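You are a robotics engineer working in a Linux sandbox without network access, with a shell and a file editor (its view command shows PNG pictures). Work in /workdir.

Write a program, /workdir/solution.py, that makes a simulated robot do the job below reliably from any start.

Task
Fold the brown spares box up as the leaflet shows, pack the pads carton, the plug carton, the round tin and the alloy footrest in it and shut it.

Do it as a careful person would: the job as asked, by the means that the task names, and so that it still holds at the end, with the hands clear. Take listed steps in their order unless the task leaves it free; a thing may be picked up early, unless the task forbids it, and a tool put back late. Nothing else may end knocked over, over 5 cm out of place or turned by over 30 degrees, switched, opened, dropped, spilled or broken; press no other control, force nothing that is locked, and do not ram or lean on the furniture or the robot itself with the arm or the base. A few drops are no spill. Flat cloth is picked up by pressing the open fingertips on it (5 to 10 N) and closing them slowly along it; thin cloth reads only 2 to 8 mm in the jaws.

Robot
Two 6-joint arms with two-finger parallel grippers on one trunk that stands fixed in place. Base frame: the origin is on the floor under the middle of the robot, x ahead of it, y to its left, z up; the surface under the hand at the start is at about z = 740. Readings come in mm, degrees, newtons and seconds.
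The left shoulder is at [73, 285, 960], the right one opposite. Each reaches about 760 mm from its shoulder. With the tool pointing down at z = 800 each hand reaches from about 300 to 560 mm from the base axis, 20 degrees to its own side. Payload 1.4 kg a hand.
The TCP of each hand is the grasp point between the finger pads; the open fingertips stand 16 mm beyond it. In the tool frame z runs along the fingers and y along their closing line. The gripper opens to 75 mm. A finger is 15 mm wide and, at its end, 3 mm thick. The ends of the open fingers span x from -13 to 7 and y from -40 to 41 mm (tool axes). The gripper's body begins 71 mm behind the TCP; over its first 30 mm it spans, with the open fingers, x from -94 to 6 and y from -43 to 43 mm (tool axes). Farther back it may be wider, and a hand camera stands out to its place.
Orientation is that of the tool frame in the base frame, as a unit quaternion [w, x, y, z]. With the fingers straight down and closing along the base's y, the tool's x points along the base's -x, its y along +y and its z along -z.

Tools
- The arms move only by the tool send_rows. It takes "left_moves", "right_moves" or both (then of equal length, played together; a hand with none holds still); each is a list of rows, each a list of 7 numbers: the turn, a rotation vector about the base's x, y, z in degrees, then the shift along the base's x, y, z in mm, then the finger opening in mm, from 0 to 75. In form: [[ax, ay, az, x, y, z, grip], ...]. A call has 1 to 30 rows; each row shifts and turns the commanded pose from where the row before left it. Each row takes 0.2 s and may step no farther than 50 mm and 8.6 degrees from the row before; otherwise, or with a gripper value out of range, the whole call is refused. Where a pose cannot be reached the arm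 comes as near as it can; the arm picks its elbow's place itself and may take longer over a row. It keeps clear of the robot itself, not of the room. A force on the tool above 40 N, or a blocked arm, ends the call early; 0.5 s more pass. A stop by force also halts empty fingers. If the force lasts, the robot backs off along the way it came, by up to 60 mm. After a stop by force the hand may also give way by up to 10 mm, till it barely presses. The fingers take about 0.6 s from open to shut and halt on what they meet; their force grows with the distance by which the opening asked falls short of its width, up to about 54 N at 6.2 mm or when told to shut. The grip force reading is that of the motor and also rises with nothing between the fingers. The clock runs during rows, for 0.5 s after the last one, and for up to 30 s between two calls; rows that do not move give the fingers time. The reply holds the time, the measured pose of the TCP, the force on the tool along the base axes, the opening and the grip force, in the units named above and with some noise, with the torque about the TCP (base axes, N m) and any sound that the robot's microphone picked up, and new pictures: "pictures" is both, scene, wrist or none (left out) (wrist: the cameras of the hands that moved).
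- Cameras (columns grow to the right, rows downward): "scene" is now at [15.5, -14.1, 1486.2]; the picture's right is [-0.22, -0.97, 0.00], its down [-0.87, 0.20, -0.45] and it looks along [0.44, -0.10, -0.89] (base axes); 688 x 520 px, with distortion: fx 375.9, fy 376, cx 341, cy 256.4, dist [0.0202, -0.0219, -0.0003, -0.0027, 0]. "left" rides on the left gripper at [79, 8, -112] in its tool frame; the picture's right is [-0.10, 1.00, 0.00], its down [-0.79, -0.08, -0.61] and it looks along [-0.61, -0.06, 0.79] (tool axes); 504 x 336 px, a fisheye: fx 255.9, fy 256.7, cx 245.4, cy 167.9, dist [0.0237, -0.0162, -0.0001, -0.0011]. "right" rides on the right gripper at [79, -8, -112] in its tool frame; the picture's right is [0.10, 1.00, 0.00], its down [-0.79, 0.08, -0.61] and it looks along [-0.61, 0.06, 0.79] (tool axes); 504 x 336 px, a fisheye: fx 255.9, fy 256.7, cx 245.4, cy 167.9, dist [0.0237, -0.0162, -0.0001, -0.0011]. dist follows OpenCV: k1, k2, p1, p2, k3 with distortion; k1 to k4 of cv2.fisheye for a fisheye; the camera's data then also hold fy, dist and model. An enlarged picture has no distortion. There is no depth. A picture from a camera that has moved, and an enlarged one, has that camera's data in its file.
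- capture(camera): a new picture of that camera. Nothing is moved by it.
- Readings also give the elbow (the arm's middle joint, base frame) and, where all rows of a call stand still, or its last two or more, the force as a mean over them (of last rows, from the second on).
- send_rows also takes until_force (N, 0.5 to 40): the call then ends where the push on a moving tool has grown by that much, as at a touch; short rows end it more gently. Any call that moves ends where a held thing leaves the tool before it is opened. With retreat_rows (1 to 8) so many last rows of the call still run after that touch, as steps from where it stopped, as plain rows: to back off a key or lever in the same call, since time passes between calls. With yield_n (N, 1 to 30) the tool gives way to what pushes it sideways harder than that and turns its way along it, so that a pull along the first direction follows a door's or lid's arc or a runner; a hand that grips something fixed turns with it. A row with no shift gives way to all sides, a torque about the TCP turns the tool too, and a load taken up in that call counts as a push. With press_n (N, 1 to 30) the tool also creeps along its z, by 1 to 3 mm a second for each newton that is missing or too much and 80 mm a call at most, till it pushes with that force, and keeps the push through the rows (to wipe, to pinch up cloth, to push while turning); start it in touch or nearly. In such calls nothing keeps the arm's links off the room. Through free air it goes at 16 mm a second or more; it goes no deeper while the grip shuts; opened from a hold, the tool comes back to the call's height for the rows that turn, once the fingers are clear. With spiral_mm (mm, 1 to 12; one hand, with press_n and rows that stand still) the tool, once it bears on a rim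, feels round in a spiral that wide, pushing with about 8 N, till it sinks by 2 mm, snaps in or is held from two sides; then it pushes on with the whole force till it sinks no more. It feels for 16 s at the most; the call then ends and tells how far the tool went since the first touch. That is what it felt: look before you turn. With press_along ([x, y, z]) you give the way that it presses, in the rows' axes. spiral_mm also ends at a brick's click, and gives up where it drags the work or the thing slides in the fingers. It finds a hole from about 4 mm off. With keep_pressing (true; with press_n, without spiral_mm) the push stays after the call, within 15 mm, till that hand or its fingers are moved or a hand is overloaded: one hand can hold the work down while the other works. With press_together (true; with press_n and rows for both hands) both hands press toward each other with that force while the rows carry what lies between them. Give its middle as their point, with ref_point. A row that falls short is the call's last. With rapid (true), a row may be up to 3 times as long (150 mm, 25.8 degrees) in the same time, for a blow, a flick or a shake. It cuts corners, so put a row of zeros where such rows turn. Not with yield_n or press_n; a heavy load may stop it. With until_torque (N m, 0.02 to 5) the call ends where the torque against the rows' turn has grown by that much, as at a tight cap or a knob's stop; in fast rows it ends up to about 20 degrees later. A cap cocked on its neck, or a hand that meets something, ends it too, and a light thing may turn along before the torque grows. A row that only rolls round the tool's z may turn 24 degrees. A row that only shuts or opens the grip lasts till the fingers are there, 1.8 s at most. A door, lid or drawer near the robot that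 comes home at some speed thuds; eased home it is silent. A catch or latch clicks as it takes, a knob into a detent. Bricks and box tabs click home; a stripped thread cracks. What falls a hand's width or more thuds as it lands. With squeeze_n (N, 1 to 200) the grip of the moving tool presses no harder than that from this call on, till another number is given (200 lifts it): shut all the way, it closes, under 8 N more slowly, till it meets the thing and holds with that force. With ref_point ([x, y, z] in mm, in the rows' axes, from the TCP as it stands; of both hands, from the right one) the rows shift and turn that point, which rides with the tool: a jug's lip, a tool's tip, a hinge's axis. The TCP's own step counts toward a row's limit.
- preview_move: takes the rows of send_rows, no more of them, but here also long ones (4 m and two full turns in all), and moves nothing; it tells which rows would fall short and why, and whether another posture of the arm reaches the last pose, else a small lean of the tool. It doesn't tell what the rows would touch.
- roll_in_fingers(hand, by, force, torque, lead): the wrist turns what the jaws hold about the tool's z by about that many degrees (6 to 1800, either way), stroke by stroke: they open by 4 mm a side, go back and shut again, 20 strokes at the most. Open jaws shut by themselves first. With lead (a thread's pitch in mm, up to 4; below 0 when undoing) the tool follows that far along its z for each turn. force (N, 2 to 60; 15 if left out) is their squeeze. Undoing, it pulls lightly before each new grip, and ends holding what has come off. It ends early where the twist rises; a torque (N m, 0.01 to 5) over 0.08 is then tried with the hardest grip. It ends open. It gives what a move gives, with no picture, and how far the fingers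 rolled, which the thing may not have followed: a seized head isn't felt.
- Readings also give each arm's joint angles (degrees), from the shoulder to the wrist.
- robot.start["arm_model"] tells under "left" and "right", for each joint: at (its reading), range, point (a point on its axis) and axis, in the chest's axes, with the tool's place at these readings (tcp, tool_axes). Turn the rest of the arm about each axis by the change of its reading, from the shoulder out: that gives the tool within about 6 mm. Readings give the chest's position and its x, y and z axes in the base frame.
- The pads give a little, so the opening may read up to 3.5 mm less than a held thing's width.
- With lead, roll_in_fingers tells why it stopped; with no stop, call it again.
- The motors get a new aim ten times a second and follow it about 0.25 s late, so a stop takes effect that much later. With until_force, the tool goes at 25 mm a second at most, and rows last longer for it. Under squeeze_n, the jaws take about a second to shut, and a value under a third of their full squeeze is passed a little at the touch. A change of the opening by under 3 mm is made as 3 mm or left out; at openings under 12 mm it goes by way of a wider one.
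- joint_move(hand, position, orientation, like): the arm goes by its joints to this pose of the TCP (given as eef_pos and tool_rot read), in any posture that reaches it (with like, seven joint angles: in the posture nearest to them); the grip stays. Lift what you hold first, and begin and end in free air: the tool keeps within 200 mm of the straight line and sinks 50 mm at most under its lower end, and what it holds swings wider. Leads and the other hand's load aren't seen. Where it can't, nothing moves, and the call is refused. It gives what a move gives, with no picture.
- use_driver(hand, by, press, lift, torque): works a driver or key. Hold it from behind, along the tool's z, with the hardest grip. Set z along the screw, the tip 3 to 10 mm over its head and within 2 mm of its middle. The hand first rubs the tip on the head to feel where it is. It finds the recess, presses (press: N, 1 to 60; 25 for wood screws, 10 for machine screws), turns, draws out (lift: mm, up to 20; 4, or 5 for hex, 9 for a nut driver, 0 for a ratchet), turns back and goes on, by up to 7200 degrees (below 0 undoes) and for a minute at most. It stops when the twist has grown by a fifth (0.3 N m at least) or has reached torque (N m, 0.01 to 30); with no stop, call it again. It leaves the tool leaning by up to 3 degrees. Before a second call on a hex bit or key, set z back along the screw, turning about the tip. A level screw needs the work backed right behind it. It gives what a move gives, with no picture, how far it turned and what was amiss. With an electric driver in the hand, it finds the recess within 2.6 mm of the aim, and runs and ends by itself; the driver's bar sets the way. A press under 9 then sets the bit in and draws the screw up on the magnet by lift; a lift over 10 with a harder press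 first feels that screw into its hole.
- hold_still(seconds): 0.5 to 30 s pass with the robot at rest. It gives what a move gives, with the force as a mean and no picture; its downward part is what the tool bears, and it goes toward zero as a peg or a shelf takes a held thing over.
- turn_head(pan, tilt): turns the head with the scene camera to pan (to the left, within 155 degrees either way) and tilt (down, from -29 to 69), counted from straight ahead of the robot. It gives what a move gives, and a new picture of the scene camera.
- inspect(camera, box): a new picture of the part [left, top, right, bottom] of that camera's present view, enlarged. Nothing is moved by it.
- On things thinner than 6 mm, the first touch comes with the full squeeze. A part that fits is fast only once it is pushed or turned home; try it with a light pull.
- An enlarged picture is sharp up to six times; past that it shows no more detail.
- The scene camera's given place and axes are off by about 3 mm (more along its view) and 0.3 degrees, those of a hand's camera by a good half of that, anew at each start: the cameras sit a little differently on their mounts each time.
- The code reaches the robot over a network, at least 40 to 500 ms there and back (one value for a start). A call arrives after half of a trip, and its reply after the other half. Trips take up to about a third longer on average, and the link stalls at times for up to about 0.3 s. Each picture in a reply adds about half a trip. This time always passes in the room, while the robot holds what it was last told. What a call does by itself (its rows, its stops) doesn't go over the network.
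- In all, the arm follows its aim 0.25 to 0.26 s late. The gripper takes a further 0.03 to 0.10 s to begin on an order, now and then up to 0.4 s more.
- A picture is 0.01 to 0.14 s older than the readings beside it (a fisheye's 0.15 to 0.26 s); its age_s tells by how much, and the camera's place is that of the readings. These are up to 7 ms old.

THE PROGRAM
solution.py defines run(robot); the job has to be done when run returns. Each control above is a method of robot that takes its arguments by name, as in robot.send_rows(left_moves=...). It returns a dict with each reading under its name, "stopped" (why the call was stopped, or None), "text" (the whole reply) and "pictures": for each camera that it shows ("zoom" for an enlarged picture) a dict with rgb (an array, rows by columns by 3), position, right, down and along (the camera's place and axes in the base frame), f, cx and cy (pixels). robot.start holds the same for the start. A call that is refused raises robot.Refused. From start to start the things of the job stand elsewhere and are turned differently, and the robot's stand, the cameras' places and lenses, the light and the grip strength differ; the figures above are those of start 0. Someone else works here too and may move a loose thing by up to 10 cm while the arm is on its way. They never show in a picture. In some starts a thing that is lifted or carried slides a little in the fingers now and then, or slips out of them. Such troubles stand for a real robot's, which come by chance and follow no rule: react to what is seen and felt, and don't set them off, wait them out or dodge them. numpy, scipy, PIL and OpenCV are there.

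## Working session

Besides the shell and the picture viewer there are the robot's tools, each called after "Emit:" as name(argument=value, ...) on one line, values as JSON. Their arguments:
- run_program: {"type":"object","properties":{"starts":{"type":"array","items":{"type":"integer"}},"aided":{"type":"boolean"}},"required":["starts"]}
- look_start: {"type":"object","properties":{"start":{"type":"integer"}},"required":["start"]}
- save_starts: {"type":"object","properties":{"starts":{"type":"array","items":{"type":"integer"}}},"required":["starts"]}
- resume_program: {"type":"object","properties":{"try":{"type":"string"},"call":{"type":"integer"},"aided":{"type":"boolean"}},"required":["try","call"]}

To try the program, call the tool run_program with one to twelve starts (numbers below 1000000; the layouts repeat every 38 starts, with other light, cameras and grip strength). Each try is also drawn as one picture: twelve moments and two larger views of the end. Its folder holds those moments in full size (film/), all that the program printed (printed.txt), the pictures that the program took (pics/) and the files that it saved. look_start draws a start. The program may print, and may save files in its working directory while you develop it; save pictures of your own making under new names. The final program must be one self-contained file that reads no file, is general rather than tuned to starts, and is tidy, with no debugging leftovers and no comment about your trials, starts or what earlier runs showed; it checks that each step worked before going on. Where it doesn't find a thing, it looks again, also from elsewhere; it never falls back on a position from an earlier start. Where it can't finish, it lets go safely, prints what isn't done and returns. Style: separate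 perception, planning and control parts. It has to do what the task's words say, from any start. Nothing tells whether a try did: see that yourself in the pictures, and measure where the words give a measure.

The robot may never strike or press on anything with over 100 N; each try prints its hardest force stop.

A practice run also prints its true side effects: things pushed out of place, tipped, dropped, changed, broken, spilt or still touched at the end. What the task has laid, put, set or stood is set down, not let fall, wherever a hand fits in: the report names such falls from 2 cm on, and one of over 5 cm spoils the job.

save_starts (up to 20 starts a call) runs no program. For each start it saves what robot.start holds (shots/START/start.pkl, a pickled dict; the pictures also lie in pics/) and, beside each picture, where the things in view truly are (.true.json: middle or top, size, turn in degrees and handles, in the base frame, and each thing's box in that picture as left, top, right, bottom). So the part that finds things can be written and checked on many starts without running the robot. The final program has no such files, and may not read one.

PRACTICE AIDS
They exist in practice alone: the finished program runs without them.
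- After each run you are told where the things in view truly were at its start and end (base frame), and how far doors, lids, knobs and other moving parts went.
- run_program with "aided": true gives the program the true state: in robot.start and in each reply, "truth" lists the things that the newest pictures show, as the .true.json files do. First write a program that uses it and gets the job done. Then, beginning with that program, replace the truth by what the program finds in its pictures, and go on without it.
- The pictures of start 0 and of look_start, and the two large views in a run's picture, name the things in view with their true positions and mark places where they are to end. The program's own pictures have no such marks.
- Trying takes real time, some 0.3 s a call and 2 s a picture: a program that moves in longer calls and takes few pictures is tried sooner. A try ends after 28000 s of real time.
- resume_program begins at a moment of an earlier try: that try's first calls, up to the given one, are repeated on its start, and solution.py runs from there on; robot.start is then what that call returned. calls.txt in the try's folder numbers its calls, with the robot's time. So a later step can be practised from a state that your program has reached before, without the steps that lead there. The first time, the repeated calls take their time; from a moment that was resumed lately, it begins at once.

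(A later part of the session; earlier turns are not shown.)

```bash
cd /workdir && wc -l lib/*.py exp/common.py exp/e15.py && cat lib/h_fold.py
```

```text
  256 lib/a_geom.py
   93 lib/b_model.py
  219 lib/c_vision.py
  279 lib/d_control.py
  104 lib/e_eyes.py
  124 lib/f_plan.py
  119 lib/g_hands.py
  186 lib/h_fold.py
   82 exp/common.py
   26 exp/e15.py
 1488 total


# ======================================================================
# The job: folding
# ======================================================================

class Folder(Worker):
    """Folds the blank up."""

    def stroke(self, arm, jaw, inset, start, lean):
        """The outer pad bears on the panel's edge and carries it up while the hand rolls inward over its heel."""
        steps = []
        for angle in np.linspace(-3, lean, int(lean / 3.5) + 1)[1:]:
            heel = np.interp(angle, (5, 20), (inset, 3))
            span = jaw.span(angle, heel, start)
            steps.append(jaw.standing(angle, heel, span, 17 - angle / 10, grip=min(arm.grip, span - 15), inward=2))
        self.bear(arm, steps, 22 - lean / 12, speed=70)
        tell(self.rig, " lever %d %.0f" % (lean, span), arm, jaw.frame, jaw.heel(arm.opening))  # dev

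    def pinch(self, arm, jaw, inset, lean):
        """Shut the jaws on the half raised panel and bend it far past upright."""
        path = zip(np.linspace(inset, 5, 5), np.linspace(arm.opening - 6, 0, 5))
        self.bear(arm, [jaw.standing(0, u, max(g, 3), 10, grip=g) for u, g in path] + [jaw.standing(0, 5, 3, 10, wait=0.6)],
                  10, squeeze_n=200)
        tell(self.rig, " pinch", arm, jaw.frame, jaw.heel(arm.opening))  # dev
        steps = [jaw.standing(a, 5, 3, 10 + a / 15) for a in np.linspace(0, lean, 8)]
        for step, angle in zip(steps, np.linspace(0, lean, 8)):
            step.push[3:] += jaw.axis * crease_moment(90 + angle, jaw.length) / 1000
        self.bear(arm, steps + steps[-1:] * 2, 14, speed=100)
        tell(self.rig, " bent %d" % lean, arm, jaw.frame, jaw.heel(arm.opening))  # dev

    def lever(self, arm, jaw, start, lean, bend):
        """Stand across the crease and work the panel further up. Returns whether the jaws got it by its faces."""
        wide = min(75.0, jaw.depth + 24)
        inset = min(13.0, wide - jaw.depth - 7)
        self.rig.move(arm, jaw.standing(-3, inset, wide, height=60, grip=wide), jaw.standing(-3, inset, wide, height=10), speed=110)
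        press = 22 if start < 30 else 14
        self.bear(arm, [jaw.standing(-3, inset, wide, force, wait=0.6, both=True) for force in (3, press - 5, press - 5)], press, speed=40)
        half = inset + 0.42 * jaw.depth - 3
        span = max(half, jaw.span(0, inset, start))
        self.bear(arm, [jaw.standing(-3, inset, span, press - 5, grip=half, wait=0.8, both=True)] * 2, press, squeeze_n=18)
        tell(self.rig, " shut", arm, jaw.frame, jaw.heel(arm.opening))  # dev
        pinched = start > 15 and arm.opening < half + 9
        if pinched:
            self.pinch(arm, jaw, inset, min(lean, bend))
        else:
            self.stroke(arm, jaw, inset, start, min(lean, 42) if start < 5 else lean)
        now, inset, wide = np.degrees(np.arcsin(jaw.frame[:3, 0] @ arm.goal[:3, 2])), 6, 40 if pinched else min(wide, 68)
        self.rig.move(arm, jaw.standing(now, inset, wide, min(8.0, -arm.push[2]), grip=wide, wait=0.8), squeeze_n=200)
        self.rig.hold_measured([arm], 8)
        self.rig.move(arm, jaw.standing(min(now, 10 if pinched else 30), inset, wide, height=12),
                      jaw.standing(0, inset + 6, wide, height=50), jaw.standing(0, 25, 75, height=75, grip=75), speed=130, free=True)
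        return pinched

    def crease(self, arm, name, along, camera, place, tilt=0.0, bend=58):
        """Lever a flat panel up till the jaws can take it, and bend it that far past upright.
        tilt helps the wrist with that last bend."""
        for _ in range(10):
            self.bring(*place, 25)
            self.park(self.rig.other(arm))
            stance = name, along, camera, tilt * (self.box[name] > 30)
            above = Straddle(self.box, *stance).standing(0, 25, 75, height=75).pose
            if max(distance(arm.goal, above)[0] / 30, distance(arm.goal, above)[1] / 10) > 1:
                self.travel(arm, above, 75)
                self.look(arm)
            jaw = Straddle(self.box, *stance)
            start = self.box[name]
            pinched = self.lever(arm, jaw, start, jaw.greatest_lean(arm, 58 if start > 30 and bend > 20 else 48), bend)
            tell(self.rig, name)  # dev
            self.eyes.touched()
            self.look(arm, **{name: (0, 90)})
            if pinched and self.box[name] >= (55 if bend > 20 else 25):
                return
        raise Failure("the %s panel does not stay up" % name)

    def flatten(self, arm, name, along, camera):
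        """With one fingertip standing on the lid, the other lays a raised wing over flat, so that it keeps square."""
        jaw = Straddle(self.box, name, along, camera)
        self.rig.move(arm, jaw.standing(0, 42, 75, height=65, grip=75), jaw.standing(0, 42, 75, height=22),
                      jaw.standing(0, 57, 75, height=10), speed=100)
        self.bear(arm, [jaw.standing(3, 57, 75, force, wait=0.6) for force in (3, 9, 9)], 14, speed=40)
        tell(self.rig, " stand", arm, jaw.frame, jaw.heel(arm.opening))  # dev
        path = ((14, 72), (25, 65), (33, 52), (30, 39), (18, 31), (8, 27), (2, 26), (2, 26))
        self.bear(arm, [jaw.standing(lean, 57, gap, 9, grip=gap, wait=0.6) for lean, gap in path], 14, speed=90)
        tell(self.rig, " flat", arm, jaw.frame, jaw.heel(arm.opening))  # dev
        self.rig.hold_measured([arm], 8)
        self.rig.move(arm, jaw.standing(10, 57, 40, height=25, grip=40), jaw.standing(5, 55, 72, height=40, grip=72),
                      jaw.standing(0, 45, 75, height=75, grip=75), speed=120, free=True)
        self.eyes.box = self.box.changed(**{name: 88.0})
        tell(self.rig, name)  # dev

    def tuck_ear(self, arm, name):
        """Take an ear by its faces and turn it far past square. Returns whether the jaws had it."""
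        holder = self.rig.other(arm)
        around = holder.hulls(holder.goal, 0)

        def merit(stance):
            poses = [ear_grip(self.box, name, angle, *stance).pose for angle in (12, 40, 75, 110, 148)]
            return min(min(2 * arm.margin(pose), clearance(arm.hulls(pose, 30), around))
                       for pose in poses + [raised(poses[0], 45), raised(poses[2], 45)]) - abs(stance[1]) / 2
        stance = max(((sense, tilt) for sense in (1, -1) for tilt in (0, 14, -14, 22, -22)), key=merit)
        log("  stance", stance, round(merit(stance)))  # dev
        self.travel(arm, raised(ear_grip(self.box, name, 12, *stance).pose, 45), 50)
        self.look(arm)
        start = ear_grip(self.box, name, 12, *stance).pose
        self.rig.move(arm, raised(start, 35), start, speed=90, free=True)
        self.rig.move(arm, Step(start, 0, wait=0.8))
        tell(self.rig, " got " + name, arm, self.box.pose)  # dev
        held = arm.opening > 1
        self.rig.move(arm, *(ear_grip(self.box, name, angle, *stance) for angle in (*range(30, 151, 15), 150)), speed=130)
        tell(self.rig, " turned " + name, arm, self.box.pose)  # dev
        back = [ear_grip(self.box, name, angle, *stance).pose for angle in range(135, 74, -15)]
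        self.rig.move(arm, *back, Step(back[-1], 34, wait=0.6), raised(back[-1], 50), speed=130)
        tell(self.rig, " left " + name)  # dev
        self.eyes.box = self.box.changed(**{name: 75.0})
        return held

    def tuck_ears(self, arm, names, spot, lean, press):
        """One hand holds the floor down while the other turns two ears in."""
        holder = self.rig.other(arm)
        self.travel(arm, self.box.pose @ hand(0, (90 * holder.side, 35), (0, 190 * arm.side, 110)), 50)
        self.hold(holder, self.box.pose @ hand(0, (90 * arm.side, lean), (*spot, CARD)), press)
        for name in names:
            self.tuck_ear(arm, name)

    def roll_front(self, arm):
        """Raise the front wall, roll its top and inner wall over the ears and squeeze the tabs home."""
        self.travel(arm, front_path(self.box)[0].pose, 0)
        self.look(arm)
        path = front_path(self.box)
        jaw = Straddle(self.box, "front", 0, -X)  # dev
        self.rig.trace = lambda extra: tell(self.rig, " roll x%s" % (extra[:3] @ jaw.frame[:3, :3]).round(), arm, jaw.frame, jaw.heel(arm.opening))  # dev
        self.rig.move(arm, *path[:4], speed=70)
        self.rig.trace(np.zeros(6))  # dev
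        self.rig.follow(arm, path[4:])
        self.rig.trace = None  # dev
        self.rig.move(arm, Step(arm.goal, 0, arm.push, wait=1.0))
        tell(self.rig, " squeezed", arm, jaw.frame, jaw.heel(arm.opening))  # dev
        end = path[-1].pose
        self.rig.move(arm, Step(end, 35, wait=0.8), raised(end, 70), speed=100)
        tell(self.rig, "front")  # dev
        self.eyes.box = self.box.changed(front=90.0, top=90.0, inner=90.0, near=88.0, far=88.0, near_front=90.0, far_front=90.0)

    def raise_back(self, arm):
        """Lift the lid by its flap till the back wall stands upright, and let it down again as far as it springs."""
        def start(out, up):
            return frame(pos=self.box.pose[:3, 1] * out + Z * up) @ lid_touch(self.box, 0, 0, 178, -48).pose
        self.travel(arm, start(45, 60), 0)
        self.look(arm)
        rows = ((0, 0, 178), (12, 6, 175), (28, 9, 172), (45, 10, 165), (62, 10, 150), (78, 10, 140), (92, 12, 135), (92, 24, 135))
        path = [lid_touch(self.box, *row, -48) for row in rows]
        self.rig.move(arm, start(45, 0), *path[:3], speed=90)
        tell(self.rig, " lifted", arm)  # dev
        self.rig.move(arm, *path[3:], speed=110)
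        tell(self.rig, " upright", arm)  # dev
        self.rig.move(arm, *path[-2:2:-1], lid_touch(self.box, 28, 0, 165, -48, 0), lid_touch(self.box, 22, 0, 235, -48, 0), speed=130)
        tell(self.rig, "back")  # dev
        self.eyes.box = self.box.changed(back=40.0, lid=2.0)

    def shut_lid(self):
        """The left hand brings the lid down; the right steadies the box and then steers the flap inside the front wall."""
        left, right = self.left, self.right
        front = Straddle(self.box, "front", 0, -X)
        self.hold(right, front.pose(-60, -9, 56, front.heel(0)), 15)
        self.travel(left, lid_touch(self.box, 22, 0, 235, -48).pose, 0)
        rows = ((24, 0, 155, -48), (45, 5, 150, -48), (62, 8, 145, -48), (78, 10, 140, -48), (92, 12, 135, -48),
                (92, 30, 125, -45), (92, 48, 110, -36))
        self.rig.move(left, *(lid_touch(self.box, *row) for row in rows), speed=110)
        tell(self.rig, " half", left)  # dev
        self.rig.hold_measured([right], 8)
        self.rig.move(right, front.pose(-50, 50, 70, front.heel(0)), front.pose(-15, 55, 63, front.heel(0)), speed=130)
        self.rig.follow(left, [lid_touch(self.box, 92, 58, 102, -30), lid_touch(self.box, 91, 68, 95, -25)])
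        tell(self.rig, " low", left)  # dev
        self.rig.robot.capture(camera="right")  # dev
        for u in (20, 0, -14):
            self.rig.follow(right, [Step(front.pose(-15, u, 63, front.heel(0)), 0, -front.frame[:3, 0] * 3)])
            tell(self.rig, " flap", right, front.frame, front.heel(0))  # dev
        self.rig.move_both({left: [lid_touch(self.box, 90, 82, 95, -25, 5)],
                            right: [Step(front.pose(-15, -9, 62, front.heel(0)), 0, -front.frame[:3, 0] * 3)]}, speed=40)
        tell(self.rig, " in", left)  # dev
        self.rig.move(right, front.pose(-15, 40, 70, front.heel(0)))
        self.rig.move(left, lid_touch(self.box, 90, 91, 95, -25, 12), lid_touch(self.box, 90, 91, 95, -25, 12), speed=40)
        tell(self.rig, " home", left)  # dev
        self.rig.move(left, lid_touch(self.box, 90, 90, 95, -25, 0), raised(lid_touch(self.box, 90, 90, 95, -25).pose, 70), speed=70)
        self.eyes.box = self.box.changed(back=90.0, lid=90.0, flap=90.0, near_back=90.0, far_back=90.0)
        tell(self.rig, "shut")  # dev
```

```bash
cd /workdir && cat lib/f_plan.py && cat exp/e15.py exp/common.py
```

```text
# ======================================================================
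# Planning: hand poses and paths, worked out from the box as it is seen
# ======================================================================

def hand(yaw, lean, tip, at=TIP):
    """A tool pose with its point at on tip; lean: the direction that the fingers point to, and how far from down."""
    rot = turn(vec(sind(lean[0]), -cosd(lean[0]), 0), lean[1]) @ turn(Z, yaw) @ DOWN
    return frame(rot, vec(*tip) - rot @ at)


def raised(pose, height):
    return frame(pos=Z * height) @ pose


def drawn_back(pose, length):
    return pose @ frame(pos=-Z * length)


def free_way(arm, target, grip, obstacles, speed):
    """Samples that take the arm to the target clear of the obstacles, over the top where need be."""
    def room(q):
        hulls = arm.hulls(arm.error.true_pose(q, np.zeros(6)), max(grip, arm.grip))
        return min(clearance(hulls, obstacles, 25.0), min(hull[:, 2].min() for hull in hulls[:5]) - TABLE_Z)

    needed = min(room(arm.goal_q), room(arm.joints_for(target)[0]), 25.0) - 3
    best = None
    for height in (0, 120, 190, 260, 330):
        lifted = [raised(pose, TABLE_Z + height - pose[2, 3]) for pose in (arm.goal, target)
                  if pose[2, 3] < TABLE_Z + height - 10]
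        samples = arm.swing([pose for pose in lifted if arm.margin(pose) > 0] + [target], grip, speed)
        least = min(room(q) for q, _, _ in samples)
        if least >= needed:
            return samples
        if best is None or least > best[0]:
            best = least, samples
    if best[0] <= 0 < needed:
        raise Failure("the %s arm finds no free way" % arm.name)
    return best[1]


def crease_moment(angle, length):
    """What a crease of this length resists with (N mm) when first bent to this angle."""
    return length / 167 * min(13.0 * angle, 250.0)


class Straddle:
    """The jaws across a crease whose inner panel lies on the bench: u runs outward from the crease, z up from the
    bench, and lean tips the hand inward. The hand camera is on the side that camera (a world direction) names, and
    tilt tips the hand to that side."""

    def __init__(self, box, name, along, camera, tilt=0.0):
        panel = PANELS[name]
        side = np.cross(Z, panel.outward)
        place = frame(np.c_[panel.outward, side, Z], panel.hinge * (1, 1, 0) + np.abs(side) * along)
        self.frame = box.frames()[panel.parent] @ place
        self.depth = 50.9 if name == "inner" else panel.depth
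        self.axis, self.length = -self.frame[:3, 1], np.linalg.norm(panel.outline[0] - panel.outline[-1])
        self.sense = np.sign(self.frame[:3, 1] @ camera)
        self.rot = turn(Z, -90 * self.sense) @ DOWN @ turn(Y, -tilt)
        self.tip = TIP + X * 4.5 * (tilt > 0)

    def pose(self, lean, u, z, at):
        rot = turn(Y, -lean) @ self.rot
        return self.frame @ frame(rot, vec(u, 0, z) - rot @ at)

    def heel(self, opening):
        """The inner fingertip's outer corner, in the tool frame."""
        return self.tip - Y * self.sense * (opening / 2 + 3)

    def standing(self, lean, inset, opening, press=0.0, height=CARD, grip=None, wait=0.0, both=False, inward=0.0):
        """The inner fingertip on the inner panel, its heel inset from the crease; both: the press is shared."""
        heel, push = self.heel(opening), -Z * press - self.frame[:3, 0] * inward
        return Step(self.pose(lean, -inset, height, heel), grip, push, self.tip if both else heel, wait)

    def span(self, lean, inset, start):
        """The opening while the outer pad carries the panel's edge along from the angle start."""
        rise = min(self.depth * sind(start) + inset * sind(lean), 0.9 * self.depth)
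        return np.sqrt(self.depth ** 2 - rise ** 2) + inset * cosd(lean) - 3

    def greatest_lean(self, arm, wanted):
        for lean in range(20, wanted + 1, 2):
            if min(arm.margin(self.standing(lean, *place).pose) for place in ((18, 45), (6, 3))) < 3:
                return lean - 2
        return wanted


def ear_grip(box, name, angle, sense, tilt):
    """The jaws on an ear's top edge; sense 1 has the hand camera beyond the ear's free end, -1 over its crease."""
    panel = PANELS[name]
    down, outward = -PANELS[panel.parent].outward, panel.outward
    rot = np.c_[outward * sense, np.cross(down, outward * sense), down] @ turn(Y, -tilt)
    place, rest = (box.changed(**{panel.parent: side, name: angle}).frames()[name]
                   for side in (84, np.interp(angle, (0, 60), (box[panel.parent], 82))))
    rot, spot = place[:3, :3] @ rot, apply(rest, -down * 123 + outward * 120 + Z * CARD / 2)
    torque = place[:3, :3] @ panel.axis * crease_moment(angle, 48) / 1000
    return Step(frame(rot, spot - rot @ TIP), None, np.r_[0, 0, 0, torque])


def front_path(box):
    """The inner finger's back goes under the front strip and raises the wall; then the outer finger holds the wall
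    upright while the inner one rolls the rest over and down."""
    jaw = Straddle(box, "front", 0, -X)
    steps = [Step(jaw.pose(-47, u, z, jaw.heel(0)), 0) for u, z in ((122, 70), (122, 17), (95, 15), (80, 17))]
    #        wall, top, inner wall; the fingertip's distance from the last crease; lean, opening, push down
    table = ((13, 6, 57, 22, -48, 0, -2), (28, 6, 59, 27, -50, 0, -2), (43, 7, 60, 32, -50, 30, -1),
             (57, 7, 62, 35, -50, 58, 0), (68, 8, 66, 36, -50, 55, 2), (75, 11, 73, 36, -44, 48, 4),
             (80, 17, 80, 35, -32, 44, 6), (83, 32, 82, 35, -19, 41, 8), (85, 50, 83, 35, -9, 36, 9),
             (86, 66, 85, 35, 0, 28, 8), (87, 80, 86, 35, 0, 19, 6), (90, 90, 90, 35, 0, 0, 3))
    for front, top, inner, reach, lean, opening, down in table:
        place = box.changed(front=front, top=top, inner=inner).frames()["inner"]
        u, _, z = apply(inverse(jaw.frame) @ place, PANELS["inner"].hinge * Y - Y * reach)
        tip = jaw.heel(max(opening, 9 * (u < 0)) - 3)
        steps.append(Step(jaw.pose(lean, u, z, tip), opening, -jaw.frame[:3, 0] - Z * down, TIP, 0.4))
    return steps


def lid_touch(box, back, lid, reach, lean, push=1.2):
    """The shut fingertips on the outside of the lid, reach from its crease, or of the flap if the lid ends before."""
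    jaw, name = Straddle(box, "back", 0, -X), "lid" if reach < PANELS["lid"].depth else "flap"
    place = box.changed(back=back, lid=lid, flap=box["flap"] + 8).frames()[name]
    u, _, z = apply(inverse(jaw.frame) @ place, (PANELS["lid"].hinge + Y * reach) * Y)
    return Step(jaw.pose(lean, u, z, jaw.heel(0)), 0, place[:3, 2] * push)
def run(robot):
    job = restore(robot) if CK else Folder(Counted(robot))
    L, R = job.left, job.right
    def stage(n): 
        if getattr(job, 'stage', 0) < n <= LAST_STAGE: job.stage = n; return True
    if stage(1):
        job.find_box(); job.survey(L); job.bring(385, 105); job.park(L); job.survey(R); job.bring(378, 110, yaw=6); checkpoint('placed', job)
    if stage(2):
        job.crease(L, 'far', 35, Y, (372, 110)); job.crease(L, 'near', 30, Y, (395, 110), 20); checkpoint('sides', job)
    if stage(3):
        job.crease(L, 'inner', 0, -X, (365, 165), 0, 0); checkpoint('inner', job)
    if stage(4):
        job.bring(375, 0, yaw=2)
        job.tuck_ears(L, ('near_back', 'far_back'), (-10, -105), 25, 20); job.lift_off(R)
        job.tuck_ears(R, ('far_front', 'near_front'), (-10, 112), 25, 20); job.lift_off(L); checkpoint('ears', job)
    if stage(5):
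        job.travel(R, front_path(job.box)[0].pose, 0); job.hold(L, job.box.pose @ hand(0, (-90, 20), (-20, 42, CARD)), 20); job.roll_front(R); job.lift_off(L); checkpoint('front', job)
    if stage(6):
        job.crease(L, 'far_wing', 235, Y, (375, -90)); job.flatten(L, 'far_wing', 235, Y)
        job.crease(L, 'near_wing', 235, Y, (395, -90), 20); job.flatten(L, 'near_wing', 235, Y)
        job.crease(L, 'flap', 0, -X, (390, -90), 0, 0); checkpoint('wings', job)
    if stage(7):
        job.hold(R, job.box.pose @ hand(0, (90, 25), (-20, -20, CARD)), 15); job.raise_back(L); job.lift_off(R); checkpoint('back', job)
    if stage(8):
        job.shut_lid(); job.park(L); job.park(R); job.rig.take(job.rig.robot.hold_still(seconds=3)); job.rig.take(job.rig.robot.capture(camera='scene')); tell(job.rig, 'end')
LAST_STAGE = 8


# ---------------------------------------------------------------- development helpers
import json, time
np.set_printoptions(linewidth=220, suppress=True, precision=1)
LOGF = open('log.txt', 'w')
SHORT = {'left side':'near','right side':'far','left front ear':'near_front','right front ear':'far_front','left back ear':'near_back','right back ear':'far_back','front wall':'front','wall top':'top','inner wall':'inner','back wall':'back','lid':'lid','lid flap':'flap','left lid wing':'near_wing','right lid wing':'far_wing'}
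def log(*a):
    LOGF.write(' '.join(str(x) for x in a) + '\n'); LOGF.flush()
def truth_of(reply):
    t = reply.get('truth') or []
    if isinstance(t, dict): t = t.get('things', [])
    out = {}
    for x in t:
        n = x['name']
        if n == 'brown spares box': out['box'] = (*x['centre'], x['yaw'], x['tilt'])
        elif n[17:] in SHORT and abs(x['now']) > 1.9: out[SHORT[n[17:]]] = x['now']
    return out
LAST = {}
def tell(rig, tag, arm=None, ref=None, at=(1.5, 0, 16)):
    s = f"[{rig.reply.get('t')}] {tag}"
    if arm is not None and arm.name + '_moment' in rig.reply:
        dq = arm.kin.solve(arm.aim)[0] - arm.q; J = arm.kin.jacobian(arm.q)
        tau = -(np.degrees(J[:3].T @ arm.force) / 1000 + J[3:].T @ vec(*rig.reply[arm.name + '_moment']))
        with open('joints.txt', 'a') as f: f.write('%-22s dq %s tau %s lead %s trim %s\n' % (tag, dq.round(1), np.array2string(tau, precision=2), arm.lead.round(1), arm.trim.round(1)))
    if arm is not None:
        ref = inverse(ref) if ref is not None else np.eye(4)
        tip = apply(ref @ arm.pose, at)
        s += f" {arm.name[0]} g {arm.opening} gF {rig.reply.get(arm.name + '_finger_force'):.0f} tip {tip.round()} off {(tip - apply(ref @ arm.goal, at)).round()} rot {rotvec(arm.pose[:3, :3] @ arm.goal[:3, :3].T).round()} F {arm.force.round()} lag %.0f/%.0f" % distance(arm.aim, arm.kin.forward(arm.q))
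    T = truth_of(rig.reply); now = {k: T.get(k, 0) for k in list(T) + list(LAST)} if T else {}
    new = {k: v for k, v in now.items() if np.abs(np.subtract(v, LAST.get(k, 0))).max() > 1.01}; LAST.update(new)
    if rig.reply.get('stopped'):
        with open('stops.txt', 'a') as f: f.write(tag + '\n' + rig.reply['text'][:1500] + '\n')
    text = rig.reply.get('text') or ''; k = text.lower().find('sound')
    log(s.replace('. ', ' ').replace('.]', ']').replace('  ', ' '), '|', ' '.join(f'{k}={v:.0f}' if k != 'box' else '(%d %d %d %d %d)' % v for k, v in new.items()), (rig.reply.get('stopped') or '').split(' (the read')[0].split('; the comm')[0].replace('stopped in ', 'STOP ').replace('the force on the tool passed its limit at', 'F').replace('the arm was ', ''), text[k:k + 80].split('\n')[0] if k >= 0 else '')
def seen(eyes, arm, ok, names=()):
    b = eyes.box; T = truth_of(eyes.rig.reply)
    log('   look', arm.name[0], ok, 'n', eyes.fit.count, 'sup %.2f' % eyes.fit.support, 'miss', getattr(arm.error, 'miss', np.zeros(1)).round(), 'box %.0f %.0f %.1f' % (b['x'], b['y'], b['yaw']), ' '.join('%s %.0f(%.0f)' % (k, b[k], T.get(k, 0)) for k in names))

import pickle, base64, io, zlib, os
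class Counted:
    def __init__(self, robot, calls=0): self._r, self.calls, self.start, self.Refused = robot, calls, robot.start, robot.Refused
    def __getattr__(self, name):
        f = getattr(self._r, name)
        def g(*a, **k):
            self.calls += 1
            return f(*a, **k)
        return g
def _flat(o, seen):
    if isinstance(o, Counted): return ('@robot',)
    if type(o).__name__ in ('function', 'Fit'): return None
    if isinstance(o, np.ndarray): return None if o.size > 50000 else o
    if globals().get(type(o).__name__) is type(o):
        if id(o) in seen: return ('@ref', id(o))
        seen.add(id(o)); return ('@obj', id(o), type(o).__name__, _flat(o.__dict__, seen))
    if isinstance(o, dict): return {k: _flat(v, seen) for k, v in o.items()}
    if isinstance(o, (list, tuple)): return type(o)(_flat(v, seen) for v in o)
    return o
def _unflat(o, seen, robot):
    if isinstance(o, tuple) and o and isinstance(o[0], str) and o[0][:1] == '@':
        if o[0] == '@robot': return robot
        if o[0] == '@ref': return seen[o[1]]
        x = seen[o[1]] = object.__new__(globals()[o[2]]); x.__dict__.update(_unflat(o[3], seen, robot)); return x
    if isinstance(o, dict): return {k: _unflat(v, seen, robot) for k, v in o.items()}
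    if isinstance(o, (list, tuple)): return type(o)(_unflat(v, seen, robot) for v in o)
    return o
def checkpoint(name, job):
    robot = job.rig.robot
    open(f'ck_{name}_{robot.calls}.pkl', 'wb').write(pickle.dumps((robot.calls, _flat(job, set())))); log('CHECKPOINT', name, robot.calls)
def restore(robot):
    robot = Counted(robot)
    robot.calls, job = pickle.loads(zlib.decompress(base64.b64decode(CK)))
    job = _unflat(job, {}, robot)
    job.rig.take(robot.capture(camera='scene'))
    return job
CK = None
def peek(job, cam, point, half=22):
    """zoom of a wrist camera round a world point"""
    v = View(dict(job.rig.robot.start['pictures'][cam.name])) if cam.name in job.rig.robot.start.get('pictures', {}) else None
    c = apply(inverse(cam.pose @ cam.mount), point); r = np.hypot(*c[:2]); t = np.arctan2(r, c[2])
    px = vec(250, 168) + 256 * t * c[:2] / r
    job.rig.robot.inspect(camera=cam.name, box=[int(np.clip(px[0] - 1.5 * half, 0, 503 - 3 * half)), int(np.clip(px[1] - half, 0, 335 - 2 * half)), int(np.clip(px[0] + 1.5 * half, 3 * half, 503)), int(np.clip(px[1] + half, 2 * half, 335))])
```

```bash
cd /workdir && cat lib/d_control.py lib/g_hands.py
```

```text
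# ======================================================================
# Control: the two arms
# ======================================================================

STIFFNESS = vec(80, 80, 80, 22, 15, 15)
FRICTION_LAG = vec(0.33, 1.1, 0.8, 0.7, 0.55, 0.55)
WRIST_DELAY = vec(0, 0, 0, 0.17, 0.16, 0.13)
LINK_FLEX = 0.11
MOST_GIVE = 12.0
ROW_TIME = 0.2
TIP = vec(1.5, 0, 16)
STAND = (((-44, 0, -60), 232, 930), ((84, 0, -122), 194, 893))


class Failure(Exception):
    """A step cannot be done or did not work."""


class PoseError:
    """Learns how the true tool pose differs from the one read: joint offsets, sag, play, and the seat of base and hand."""

    SPREADS = np.r_[[1.5] * 6, 0.01, 0.08, 0.12, 0.25, 0.4, 0.2, [0.05] * 6, [2.5] * 3, [0.25] * 3, [6.0] * 3,
                    0.4, 0.6, 0.3]
    TYPICAL = np.r_[[0.0] * 6, 0, 0.03, 0.1, 0.35, 0.4, 0, -0.14, -0.03, 0, 0, -0.13, -0.1, [0.0] * 9, 0, -1.1, 0]
    MASSES = ((1, 1, vec(0, 0, 132), 1.5), (2, 2, vec(122, 0, 55), 1.0), (3, 3, vec(50, 0, 20), 0.5),
              (4, 4, vec(0, 0, -40), 0.4), (5, 4, vec(80, 0, -50), 0.7))

    def __init__(self, kin):
        self.kin = kin
        self.mean, self.cov = self.TYPICAL.copy(), np.diag(self.SPREADS ** 2)

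    def gravity(self, q):
        motions, torques = self.kin.links(q), np.zeros(6)
        for link, origin, offset, mass in self.MASSES:
            centre = apply(motions[link], self.kin.points[origin] + offset)
            for j in range(link + 1):
                axis, arm = motions[j][:3, :3] @ self.kin.axes[j], centre - apply(motions[j], self.kin.points[j])
                torques[j] += (axis[1] * arm[0] - axis[0] * arm[1]) * 9.81e-3 * mass
        return torques

    def basis(self, q, heading):
        jac, tool = self.kin.jacobian(q), self.kin.forward(q)
        swing = np.radians(np.cross(np.eye(3), tool[:3, 3] - self.kin.base)).T
        return np.c_[jac, jac * self.gravity(q), jac * heading, np.kron(np.eye(2), tool[:3, :3]),
                     np.block([[np.eye(3), swing], [np.zeros((3, 3)), np.eye(3)]])]

    def true_pose(self, q, heading):
        """The joints' share of the error is applied exactly, the seats' share to first order."""
        m = self.mean
        tool = self.kin.forward(q + m[:6] + m[6:12] * self.gravity(q) + m[12:18] * heading)
        return frame(pos=m[24:27]) @ about(self.kin.base, m[27:30], 1.0) @ tool @ frame(turn(m[21:24]), m[18:21])

    def spreads(self, q):
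        basis = self.basis(q, np.zeros(6))
        variance = np.diag(basis @ self.cov @ basis.T)
        return np.sqrt(variance[:3].max()) + 1.0, np.sqrt(variance[3:].max()) + 0.3

    def learn(self, q, heading, seen, cov, centre, doubt):
        """seen: the tool's pose as a picture of the box gives it; doubt: covariance of the box's x, y and yaw.
        Returns the box's share of the miss, and the doubt that is left."""
        expected, size = self.true_pose(q, heading), len(self.mean)
        miss = np.r_[seen[:3, 3] - expected[:3, 3], rotvec(seen[:3, :3] @ expected[:3, :3].T)]
        swing = np.r_[np.radians(np.cross(Z, seen[:3, 3] - centre)), Z]
        basis = np.c_[self.basis(q, heading), -np.eye(6)[:, :2], -swing]
        prior = block_diag(self.cov, doubt)
        noise = cov + np.diag([0.6 ** 2] * 3 + [0.12 ** 2] * 3)
        gain = prior @ basis.T @ np.linalg.inv(basis @ prior @ basis.T + noise)
        step, left = gain @ miss, prior - gain @ basis @ prior
        self.mean, self.cov, self.miss = self.mean + step[:size], left[:size, :size], miss
        return step[size:], left[size:, size:]


def read_pose(reply, name):
    w, x, y, z = reply[name + "_tool_rot"]
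    return frame(Rotation.from_quat([x, y, z, w]).as_matrix(), reply[name + "_eef_pos"])


class Arm:
    """One arm's state: what it was told (aim), what it is meant to reach (goal) and where it truly is (pose)."""

    def __init__(self, name, start):
        self.name, self.side = name, 1 if name == "left" else -1
        self.kin = Kinematics(start["arm_model"][name], vec(*start["chest position"]))
        self.error = PoseError(self.kin)
        self.mount = inverse(read_pose(start, name)) @ View(start["pictures"][name]).given
        self.heading, self.trim = np.zeros((2, 6))
        self.q = self.kin.solve(read_pose(start, name))[0]
        self.read(start)
        self.grip = float(np.clip(self.opening, 0, 75))
        self.forget_aim()

    def read(self, reply):
        q = self.kin.solve(read_pose(reply, self.name))[0]
        self.heading = np.clip(self.heading + (q - self.q) / 0.4, -1, 1)
        self.q, self.opening = q, reply[self.name + "_opening"]
        self.force, self.squeeze = vec(*reply[self.name + "_ft_force"]), reply[self.name + "_finger_force"]

    def forget_aim(self):
        """After a stop the robot holds the pose that it has reached."""
        self.aim, self.goal_q, self.goal = self.kin.forward(self.q), self.q, self.pose
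        self.lead, self.push = np.zeros((2, 6))

    @property
    def pose(self):
        return self.error.true_pose(self.q, self.heading)

    def point(self, at):
        """Where a point of the tool truly is, with the links bent by the present push."""
        return apply(self.error.true_pose(self.q - LINK_FLEX * self.give(self.q, self.push), self.heading), at)

    def joints_for(self, pose):
        """The readings at which the tool truly has this pose."""
        wanted = pose
        for _ in range(3):
            q, margin = self.kin.solve(wanted)
            wanted = pose @ inverse(self.error.true_pose(q, np.zeros(6))) @ self.kin.forward(q)
        return self.kin.solve(wanted)

    def margin(self, pose):
        """Above 0 if the arm reaches the pose without meeting a joint's limit or the robot's stand."""
        q, margin = self.joints_for(pose)
        for point, front, top in STAND:
            x, _, z = apply(self.kin.forward(q), point)
            margin = min(margin, max(x - front, z - top) / 2)
        return margin

    def hulls(self, pose, opening):
        """Hand and arm as convex point sets, with the tool at this pose."""
        return [apply(pose, part) for part in hand_parts(opening)] + arm_parts(self.kin, self.kin.solve(pose)[0])

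    def give(self, q, push):
        """By how many degrees the joints yield while the tool exerts this force (N) and torque (N m)."""
        jac = self.kin.jacobian(q)
        give = np.degrees((np.degrees(jac[:3].T @ push[:3]) / 1000 + jac[3:].T @ push[3:]) / STIFFNESS)
        return give / max(1.0, np.abs(give).max() / MOST_GIVE)

    def shortfall(self):
        """The further force and torque that would make up for what the arm falls short of its goal."""
        short = self.goal_q + LINK_FLEX * self.give(self.q, self.push) - self.q
        jac = self.kin.jacobian(self.q)
        return np.linalg.solve(np.c_[np.degrees(jac[:3].T) / 1000, jac[3:].T], np.radians(short) * STIFFNESS)

    def sample(self, steps, speed):
        """Joint angles, opening and push for each row along straight legs between the waypoints."""
        samples, pose, grip, push = [], self.goal, self.grip, self.push
        for step in steps:
            shift, angle = distance(pose, step.pose)
            target = grip if step.grip is None else step.grip
            count = int(np.ceil(max(shift / (ROW_TIME * speed), angle / min(6.0, 0.06 * speed), abs(target - grip) / 25,
                                    np.linalg.norm((step.push - push)[:3]) / 4, step.wait / ROW_TIME, 0.5) - 1e-6))
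            for share in np.arange(1, count + 1) / count:
                q, margin = self.joints_for(blend(pose, step.pose, share))
                if margin < -1:
                    raise Failure("the %s arm cannot reach %s" % (self.name, np.round(step.pose[:3, 3])))
                samples.append((q, grip + (target - grip) * share, push + (step.push - push) * share))
            pose, grip, push = step.pose, target, step.push
        return samples

    def swing(self, poses, grip, speed):
        """Samples that go from pose to pose by the joints."""
        samples, q = [], self.goal_q
        for pose in poses:
            target, margin = self.joints_for(pose)
            if margin < -1:
                raise Failure("the %s arm cannot reach %s" % (self.name, np.round(pose[:3, 3])))
            shift, angle = distance(self.kin.forward(q), self.kin.forward(target))
            count = int(max(shift / (ROW_TIME * speed), angle / 7, np.abs(target - q).max() / 7)) + 1
            samples += [(q + (target - q) * share, grip, np.zeros(6)) for share in np.arange(1, count + 1) / count]
            q = target
        return samples

    def rows(self, samples):
        """The samples as rows, led ahead by the friction's lag, the wrist's delay and the yield under the push."""
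        rows, samples = [], samples + samples[-1:]
        for n, (q, self.grip, self.push) in enumerate(samples):
            rate = (samples[min(n + 1, len(samples) - 1)][0] - self.goal_q) / (2 * ROW_TIME)
            self.lead = np.clip(self.lead + (q - self.goal_q) / 0.15, -1, 1)
            self.goal_q = q
            command = q + FRICTION_LAG * self.lead + WRIST_DELAY * rate + self.trim
            command += (1 + LINK_FLEX) * self.give(q, self.push)
            aim = self.kin.forward(np.clip(command, *self.kin.limits.T))
            row = np.r_[rotvec(aim[:3, :3] @ self.aim[:3, :3].T), aim[:3, 3] - self.aim[:3, 3]]
            row /= max(1.0, np.linalg.norm(row[:3]) / 8.55, np.linalg.norm(row[3:]) / 49.5)
            self.aim = frame(turn(row[:3]) @ self.aim[:3, :3], self.aim[:3, 3] + row[3:])
            rows.append([*map(float, row), float(np.clip(self.grip, 0, 75))])
        self.goal = self.error.true_pose(self.goal_q, np.zeros(6))
        return rows


class Step:
    """A waypoint: true tool pose, finger opening (None: unchanged), the force that the tool's point at pushes with
    (or force and torque about the TCP), and the least time for the leg."""

    def __init__(self, pose, grip=None, push=(0, 0, 0), at=(0, 0, 16), wait=0.0):
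        self.pose, self.grip, self.wait = pose, grip, wait
        self.push = push if len(push) == 6 else np.r_[push, np.cross(pose[:3, :3] @ at, push) / 1000]


class Rig:
    """Sends paths to the robot and keeps both arms' state."""

    def __init__(self, robot):
        self.robot = robot
        self.left, self.right = Arm("left", robot.start), Arm("right", robot.start)
        self.arms = (self.left, self.right)
        self.reply = robot.start

    def other(self, arm):
        return self.right if arm is self.left else self.left

    def take(self, reply):
        self.reply = reply
        for arm in self.arms:
            if arm.name + "_eef_pos" in reply:
                arm.read(reply)
        return reply

    def move(self, arm, *steps, **options):
        return self.move_both({arm: steps}, **options)

    def move_both(self, paths, speed=150.0, free=False, **options):
        """Follow the waypoints at speed mm a second; free: they end in free air, where the miss trims the joints.
        Returns why the robot stopped early, or None."""
        return self.play({arm: arm.sample([s if isinstance(s, Step) else Step(s) for s in steps], speed)
                          for arm, steps in paths.items()}, free, **options)

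    def follow(self, arm, steps, speed=80.0, within=5.5, most=14.0):
        """Go from waypoint to waypoint against a load that is not well known: push on by what the arm falls short."""
        extra = np.zeros(6)
        for step in steps:
            for _ in range(3):
                stop = self.move(arm, Step(step.pose, step.grip, step.push + extra), speed=speed)
                if self.trace: self.trace(extra)  # dev
                if stop:
                    return stop
                extra += 0.6 * arm.shortfall()
                extra /= max(1.0, np.linalg.norm(extra[:3]) / most)
                short = np.linalg.norm(arm.point(TIP) - apply(arm.goal, TIP))
                if short < within:
                    break
            if short > 2.5 * within:
                return "blocked"
        return None

    trace = None  # dev

    def play(self, plans, free=False, **options):
        length = max(len(samples) for samples in plans.values())
        for part in np.array_split(np.arange(length), int(np.ceil(length / 29))):
            moves = {arm.name + "_moves": arm.rows([samples[min(n, len(samples) - 1)] for n in part])
                     for arm, samples in plans.items()}
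            reply = self.take(self.robot.send_rows(**moves, **options))
            if reply["stopped"]:
                for arm in self.arms:
                    arm.forget_aim()
                return reply["stopped"]
            if "out of reach" in reply["text"]:
                log("OUT OF REACH", [v for k, v in reply.items() if "out of reach" in k])  # dev
                return self.hold_measured(plans)
        for arm in plans if free else ():
            arm.trim = np.clip(arm.trim + 0.3 * np.clip(arm.goal_q - arm.q, -0.8, 0.8), -1.0, 1.0)
        return None

    def hold_measured(self, arms, rise=15.0):
        """After a call that fell short the aim is not known: set it anew a little above the present pose."""
        for arm in arms:
            pose = frame(pos=Z * rise) @ arm.kin.forward(arm.q)
            x, y, z, w = Rotation.from_matrix(pose[:3, :3]).as_quat()
            try:
                self.take(self.robot.joint_move(hand=arm.name, position=pose[:3, 3].tolist(), orientation=[w, x, y, z],
                                                like=list(self.reply[arm.name + "_joint angles"])))
            except self.robot.Refused as refusal:
                log("REFUSED", refusal)  # dev
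                pose = arm.kin.forward(arm.q)
            arm.forget_aim()
            arm.aim = pose
        return "out of reach"


# ======================================================================
# The job: moving about, looking and shifting the box
# ======================================================================

PARK = {"left": frame(DOWN, (250, 520, 1000)), "right": frame(DOWN, (250, -480, 1000))}
SURVEY = {"left": ((-20, (0, 15), (20, 120, 110)), (-80, (-90, 30), (-20, 20, 80)),
                   (30, (0, 10), (-40, 200, 80)), (-90, (0, 25), (-120, 60, 70))),
          "right": ((40, (40, 20), (-30, -80, 110)), (90, (0, 30), (-120, 0, 70)),
                    (90, (90, 35), (0, -60, 80)), (0, (60, 25), (-40, -140, 80)))}


class Worker:
    """The robot at the bench: what all steps of the job share."""

    def __init__(self, robot):
        self.rig = Rig(robot)
        self.eyes = Eyes(self.rig)
        self.left, self.right = self.rig.arms

    @property
    def box(self):
        return self.eyes.box

    def obstacles(self, arm):
        other = self.rig.other(arm)
        return other.hulls(other.pose, other.opening) + (self.box.slabs() if self.box else [])

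    def travel(self, arm, pose, grip=None, speed=200.0):
        samples = free_way(arm, pose, arm.grip if grip is None else grip, self.obstacles(arm), speed)
        if self.rig.play({arm: samples}, free=True):
            raise Failure("the %s arm was stopped on its way" % arm.name)

    def park(self, arm):
        if distance(arm.goal, PARK[arm.name])[0] > 30:
            self.travel(arm, PARK[arm.name])

    def look(self, arm, **folds):
        self.eyes.touched(5.0, 1.5)
        ok = self.eyes.look(arm, **folds)
        seen(self.eyes, arm, ok, folds)  # dev
        return ok

    def find_box(self):
        self.rig.move_both({arm: [PARK[arm.name]] for arm in self.rig.arms}, speed=220)
        box, _ = find_blank(self.eyes.scene(self.rig.take(self.rig.robot.turn_head(pan=12, tilt=62))))
        self.eyes.level_on(box)

    def survey(self, arm):
        """Learn the arm's pose error from several views of the blank."""
        for yaw, lean, tip in SURVEY[arm.name]:
            pose = self.box.pose @ hand(yaw, lean, tip)
            if arm.margin(pose) > 2:
                self.travel(arm, pose)
                ok = self.eyes.look(arm)
                seen(self.eyes, arm, ok)  # dev

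    def drag(self, spots, goal):
        """Slide the box to the goal under the open fingertips of one hand, or of both, which can turn it."""
        stands, shifts = {}, {}
        for arm, spot in spots.items():
            shifts[arm] = apply(goal.pose, spot) - apply(self.box.pose, spot)
            options = [hand(yaw, (yaw, lean), apply(self.box.pose, spot) + Z * lean / 10)
                       for lean in (0, 10, 20, 30)[2 * len(spots) - 2:] for yaw in (-60 * arm.side, -35 * arm.side)]
            stands[arm] = max(options, key=lambda pose: min(10, arm.margin(raised(pose, 75)),
                                                            arm.margin(frame(pos=shifts[arm] + Z * 75) @ pose)))
            self.travel(arm, raised(stands[arm], 75), 75)
        self.rig.move_both({arm: [raised(pose, 8)] for arm, pose in stands.items()}, speed=120)
        self.rig.move_both({arm: [raised(pose, 2), Step(pose, push=-Z * 11, wait=0.8)] for arm, pose in stands.items()}, speed=50)
        first, rest = {arm: arm.point(TIP) for arm in spots}, dict(shifts)
        for _ in range(3):
            paths = {}
            for arm in spots:
                push = 11 * (0.5 * rest[arm] / max(3.0, np.linalg.norm(rest[arm])) - Z)
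                before, stands[arm] = stands[arm], frame(pos=rest[arm]) @ stands[arm]
                paths[arm] = [Step(before, push=push), Step(stands[arm], push=push), Step(stands[arm], push=push, wait=0.4)]
            self.rig.move_both(paths, speed=80)
            rest = {arm: (shifts[arm] - arm.point(TIP) + first[arm]) * (1, 1, 0) for arm in spots}
            tell(self.rig, " drag %s" % np.round(list(rest.values())).tolist())  # dev
            if all(rest[arm] @ unit(shifts[arm]) < 5 for arm in spots):
                break
        ends = {arm: frame(pos=(arm.point(TIP) - apply(pose, TIP)) * (1, 1, 0)) @ pose for arm, pose in stands.items()}
        self.rig.move_both({arm: [Step(end, push=-Z * 8), end, raised(end, 8), raised(end, 75)] for arm, end in ends.items()},
                           speed=120, free=True)
        tell(self.rig, "dragged")  # dev
        x, y, _ = goal.pose[:3, 3] - np.mean(list(rest.values()), axis=0)
        self.eyes.box = goal.changed(x=x, y=y)
        self.eyes.touched(angle=3.0 + len(spots))
        self.look(next(iter(spots)))

    def bring(self, x, y, within=12.0, yaw=None):
        """Shift the box to this place and, if a yaw is given, turn it to that."""
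        for _ in range(4):
            box = self.box
            away = np.hypot(x - box["x"], y - box["y"])
            if yaw is not None and abs(wrap(yaw - box["yaw"])) > 5 and away < 90:
                middle = Y * 105 * (box["front"] > 45) + Z * CARD
                self.drag({self.left: middle + Y * 115, self.right: middle - Y * 110}, box.changed(x=x, y=y, yaw=yaw))
            elif away > within:
                arm = self.left if y + box["y"] > 0 else self.right
                self.park(self.rig.other(arm))
                self.drag({arm: vec(-10, 20 * arm.side, CARD)}, box.changed(x=x, y=y))

    def bear(self, arm, steps, press, **options):
        """Follow the steps while the robot keeps the tool bearing down with press; its aim drifts by that."""
        return self.rig.move(arm, *steps, press_n=float(press), press_along=[0, 0, -1], **options)

    def hold(self, arm, pose, press):
        """Set the shut fingertips down on the card and keep it pressed to the bench."""
        self.travel(arm, raised(pose, 25), 0)
        self.rig.move(arm, raised(pose, 8), speed=80)
        self.bear(arm, [Step(pose, push=-Z * force, wait=0.6) for force in (3, press - 8, press - 8)], press,
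                  speed=40, keep_pressing=True)
        tell(self.rig, "hold", arm, self.box.pose)  # dev

    def lift_off(self, arm, height=70.0):
        self.rig.hold_measured([arm], 10)
        self.rig.move(arm, raised(arm.pose, height))
```

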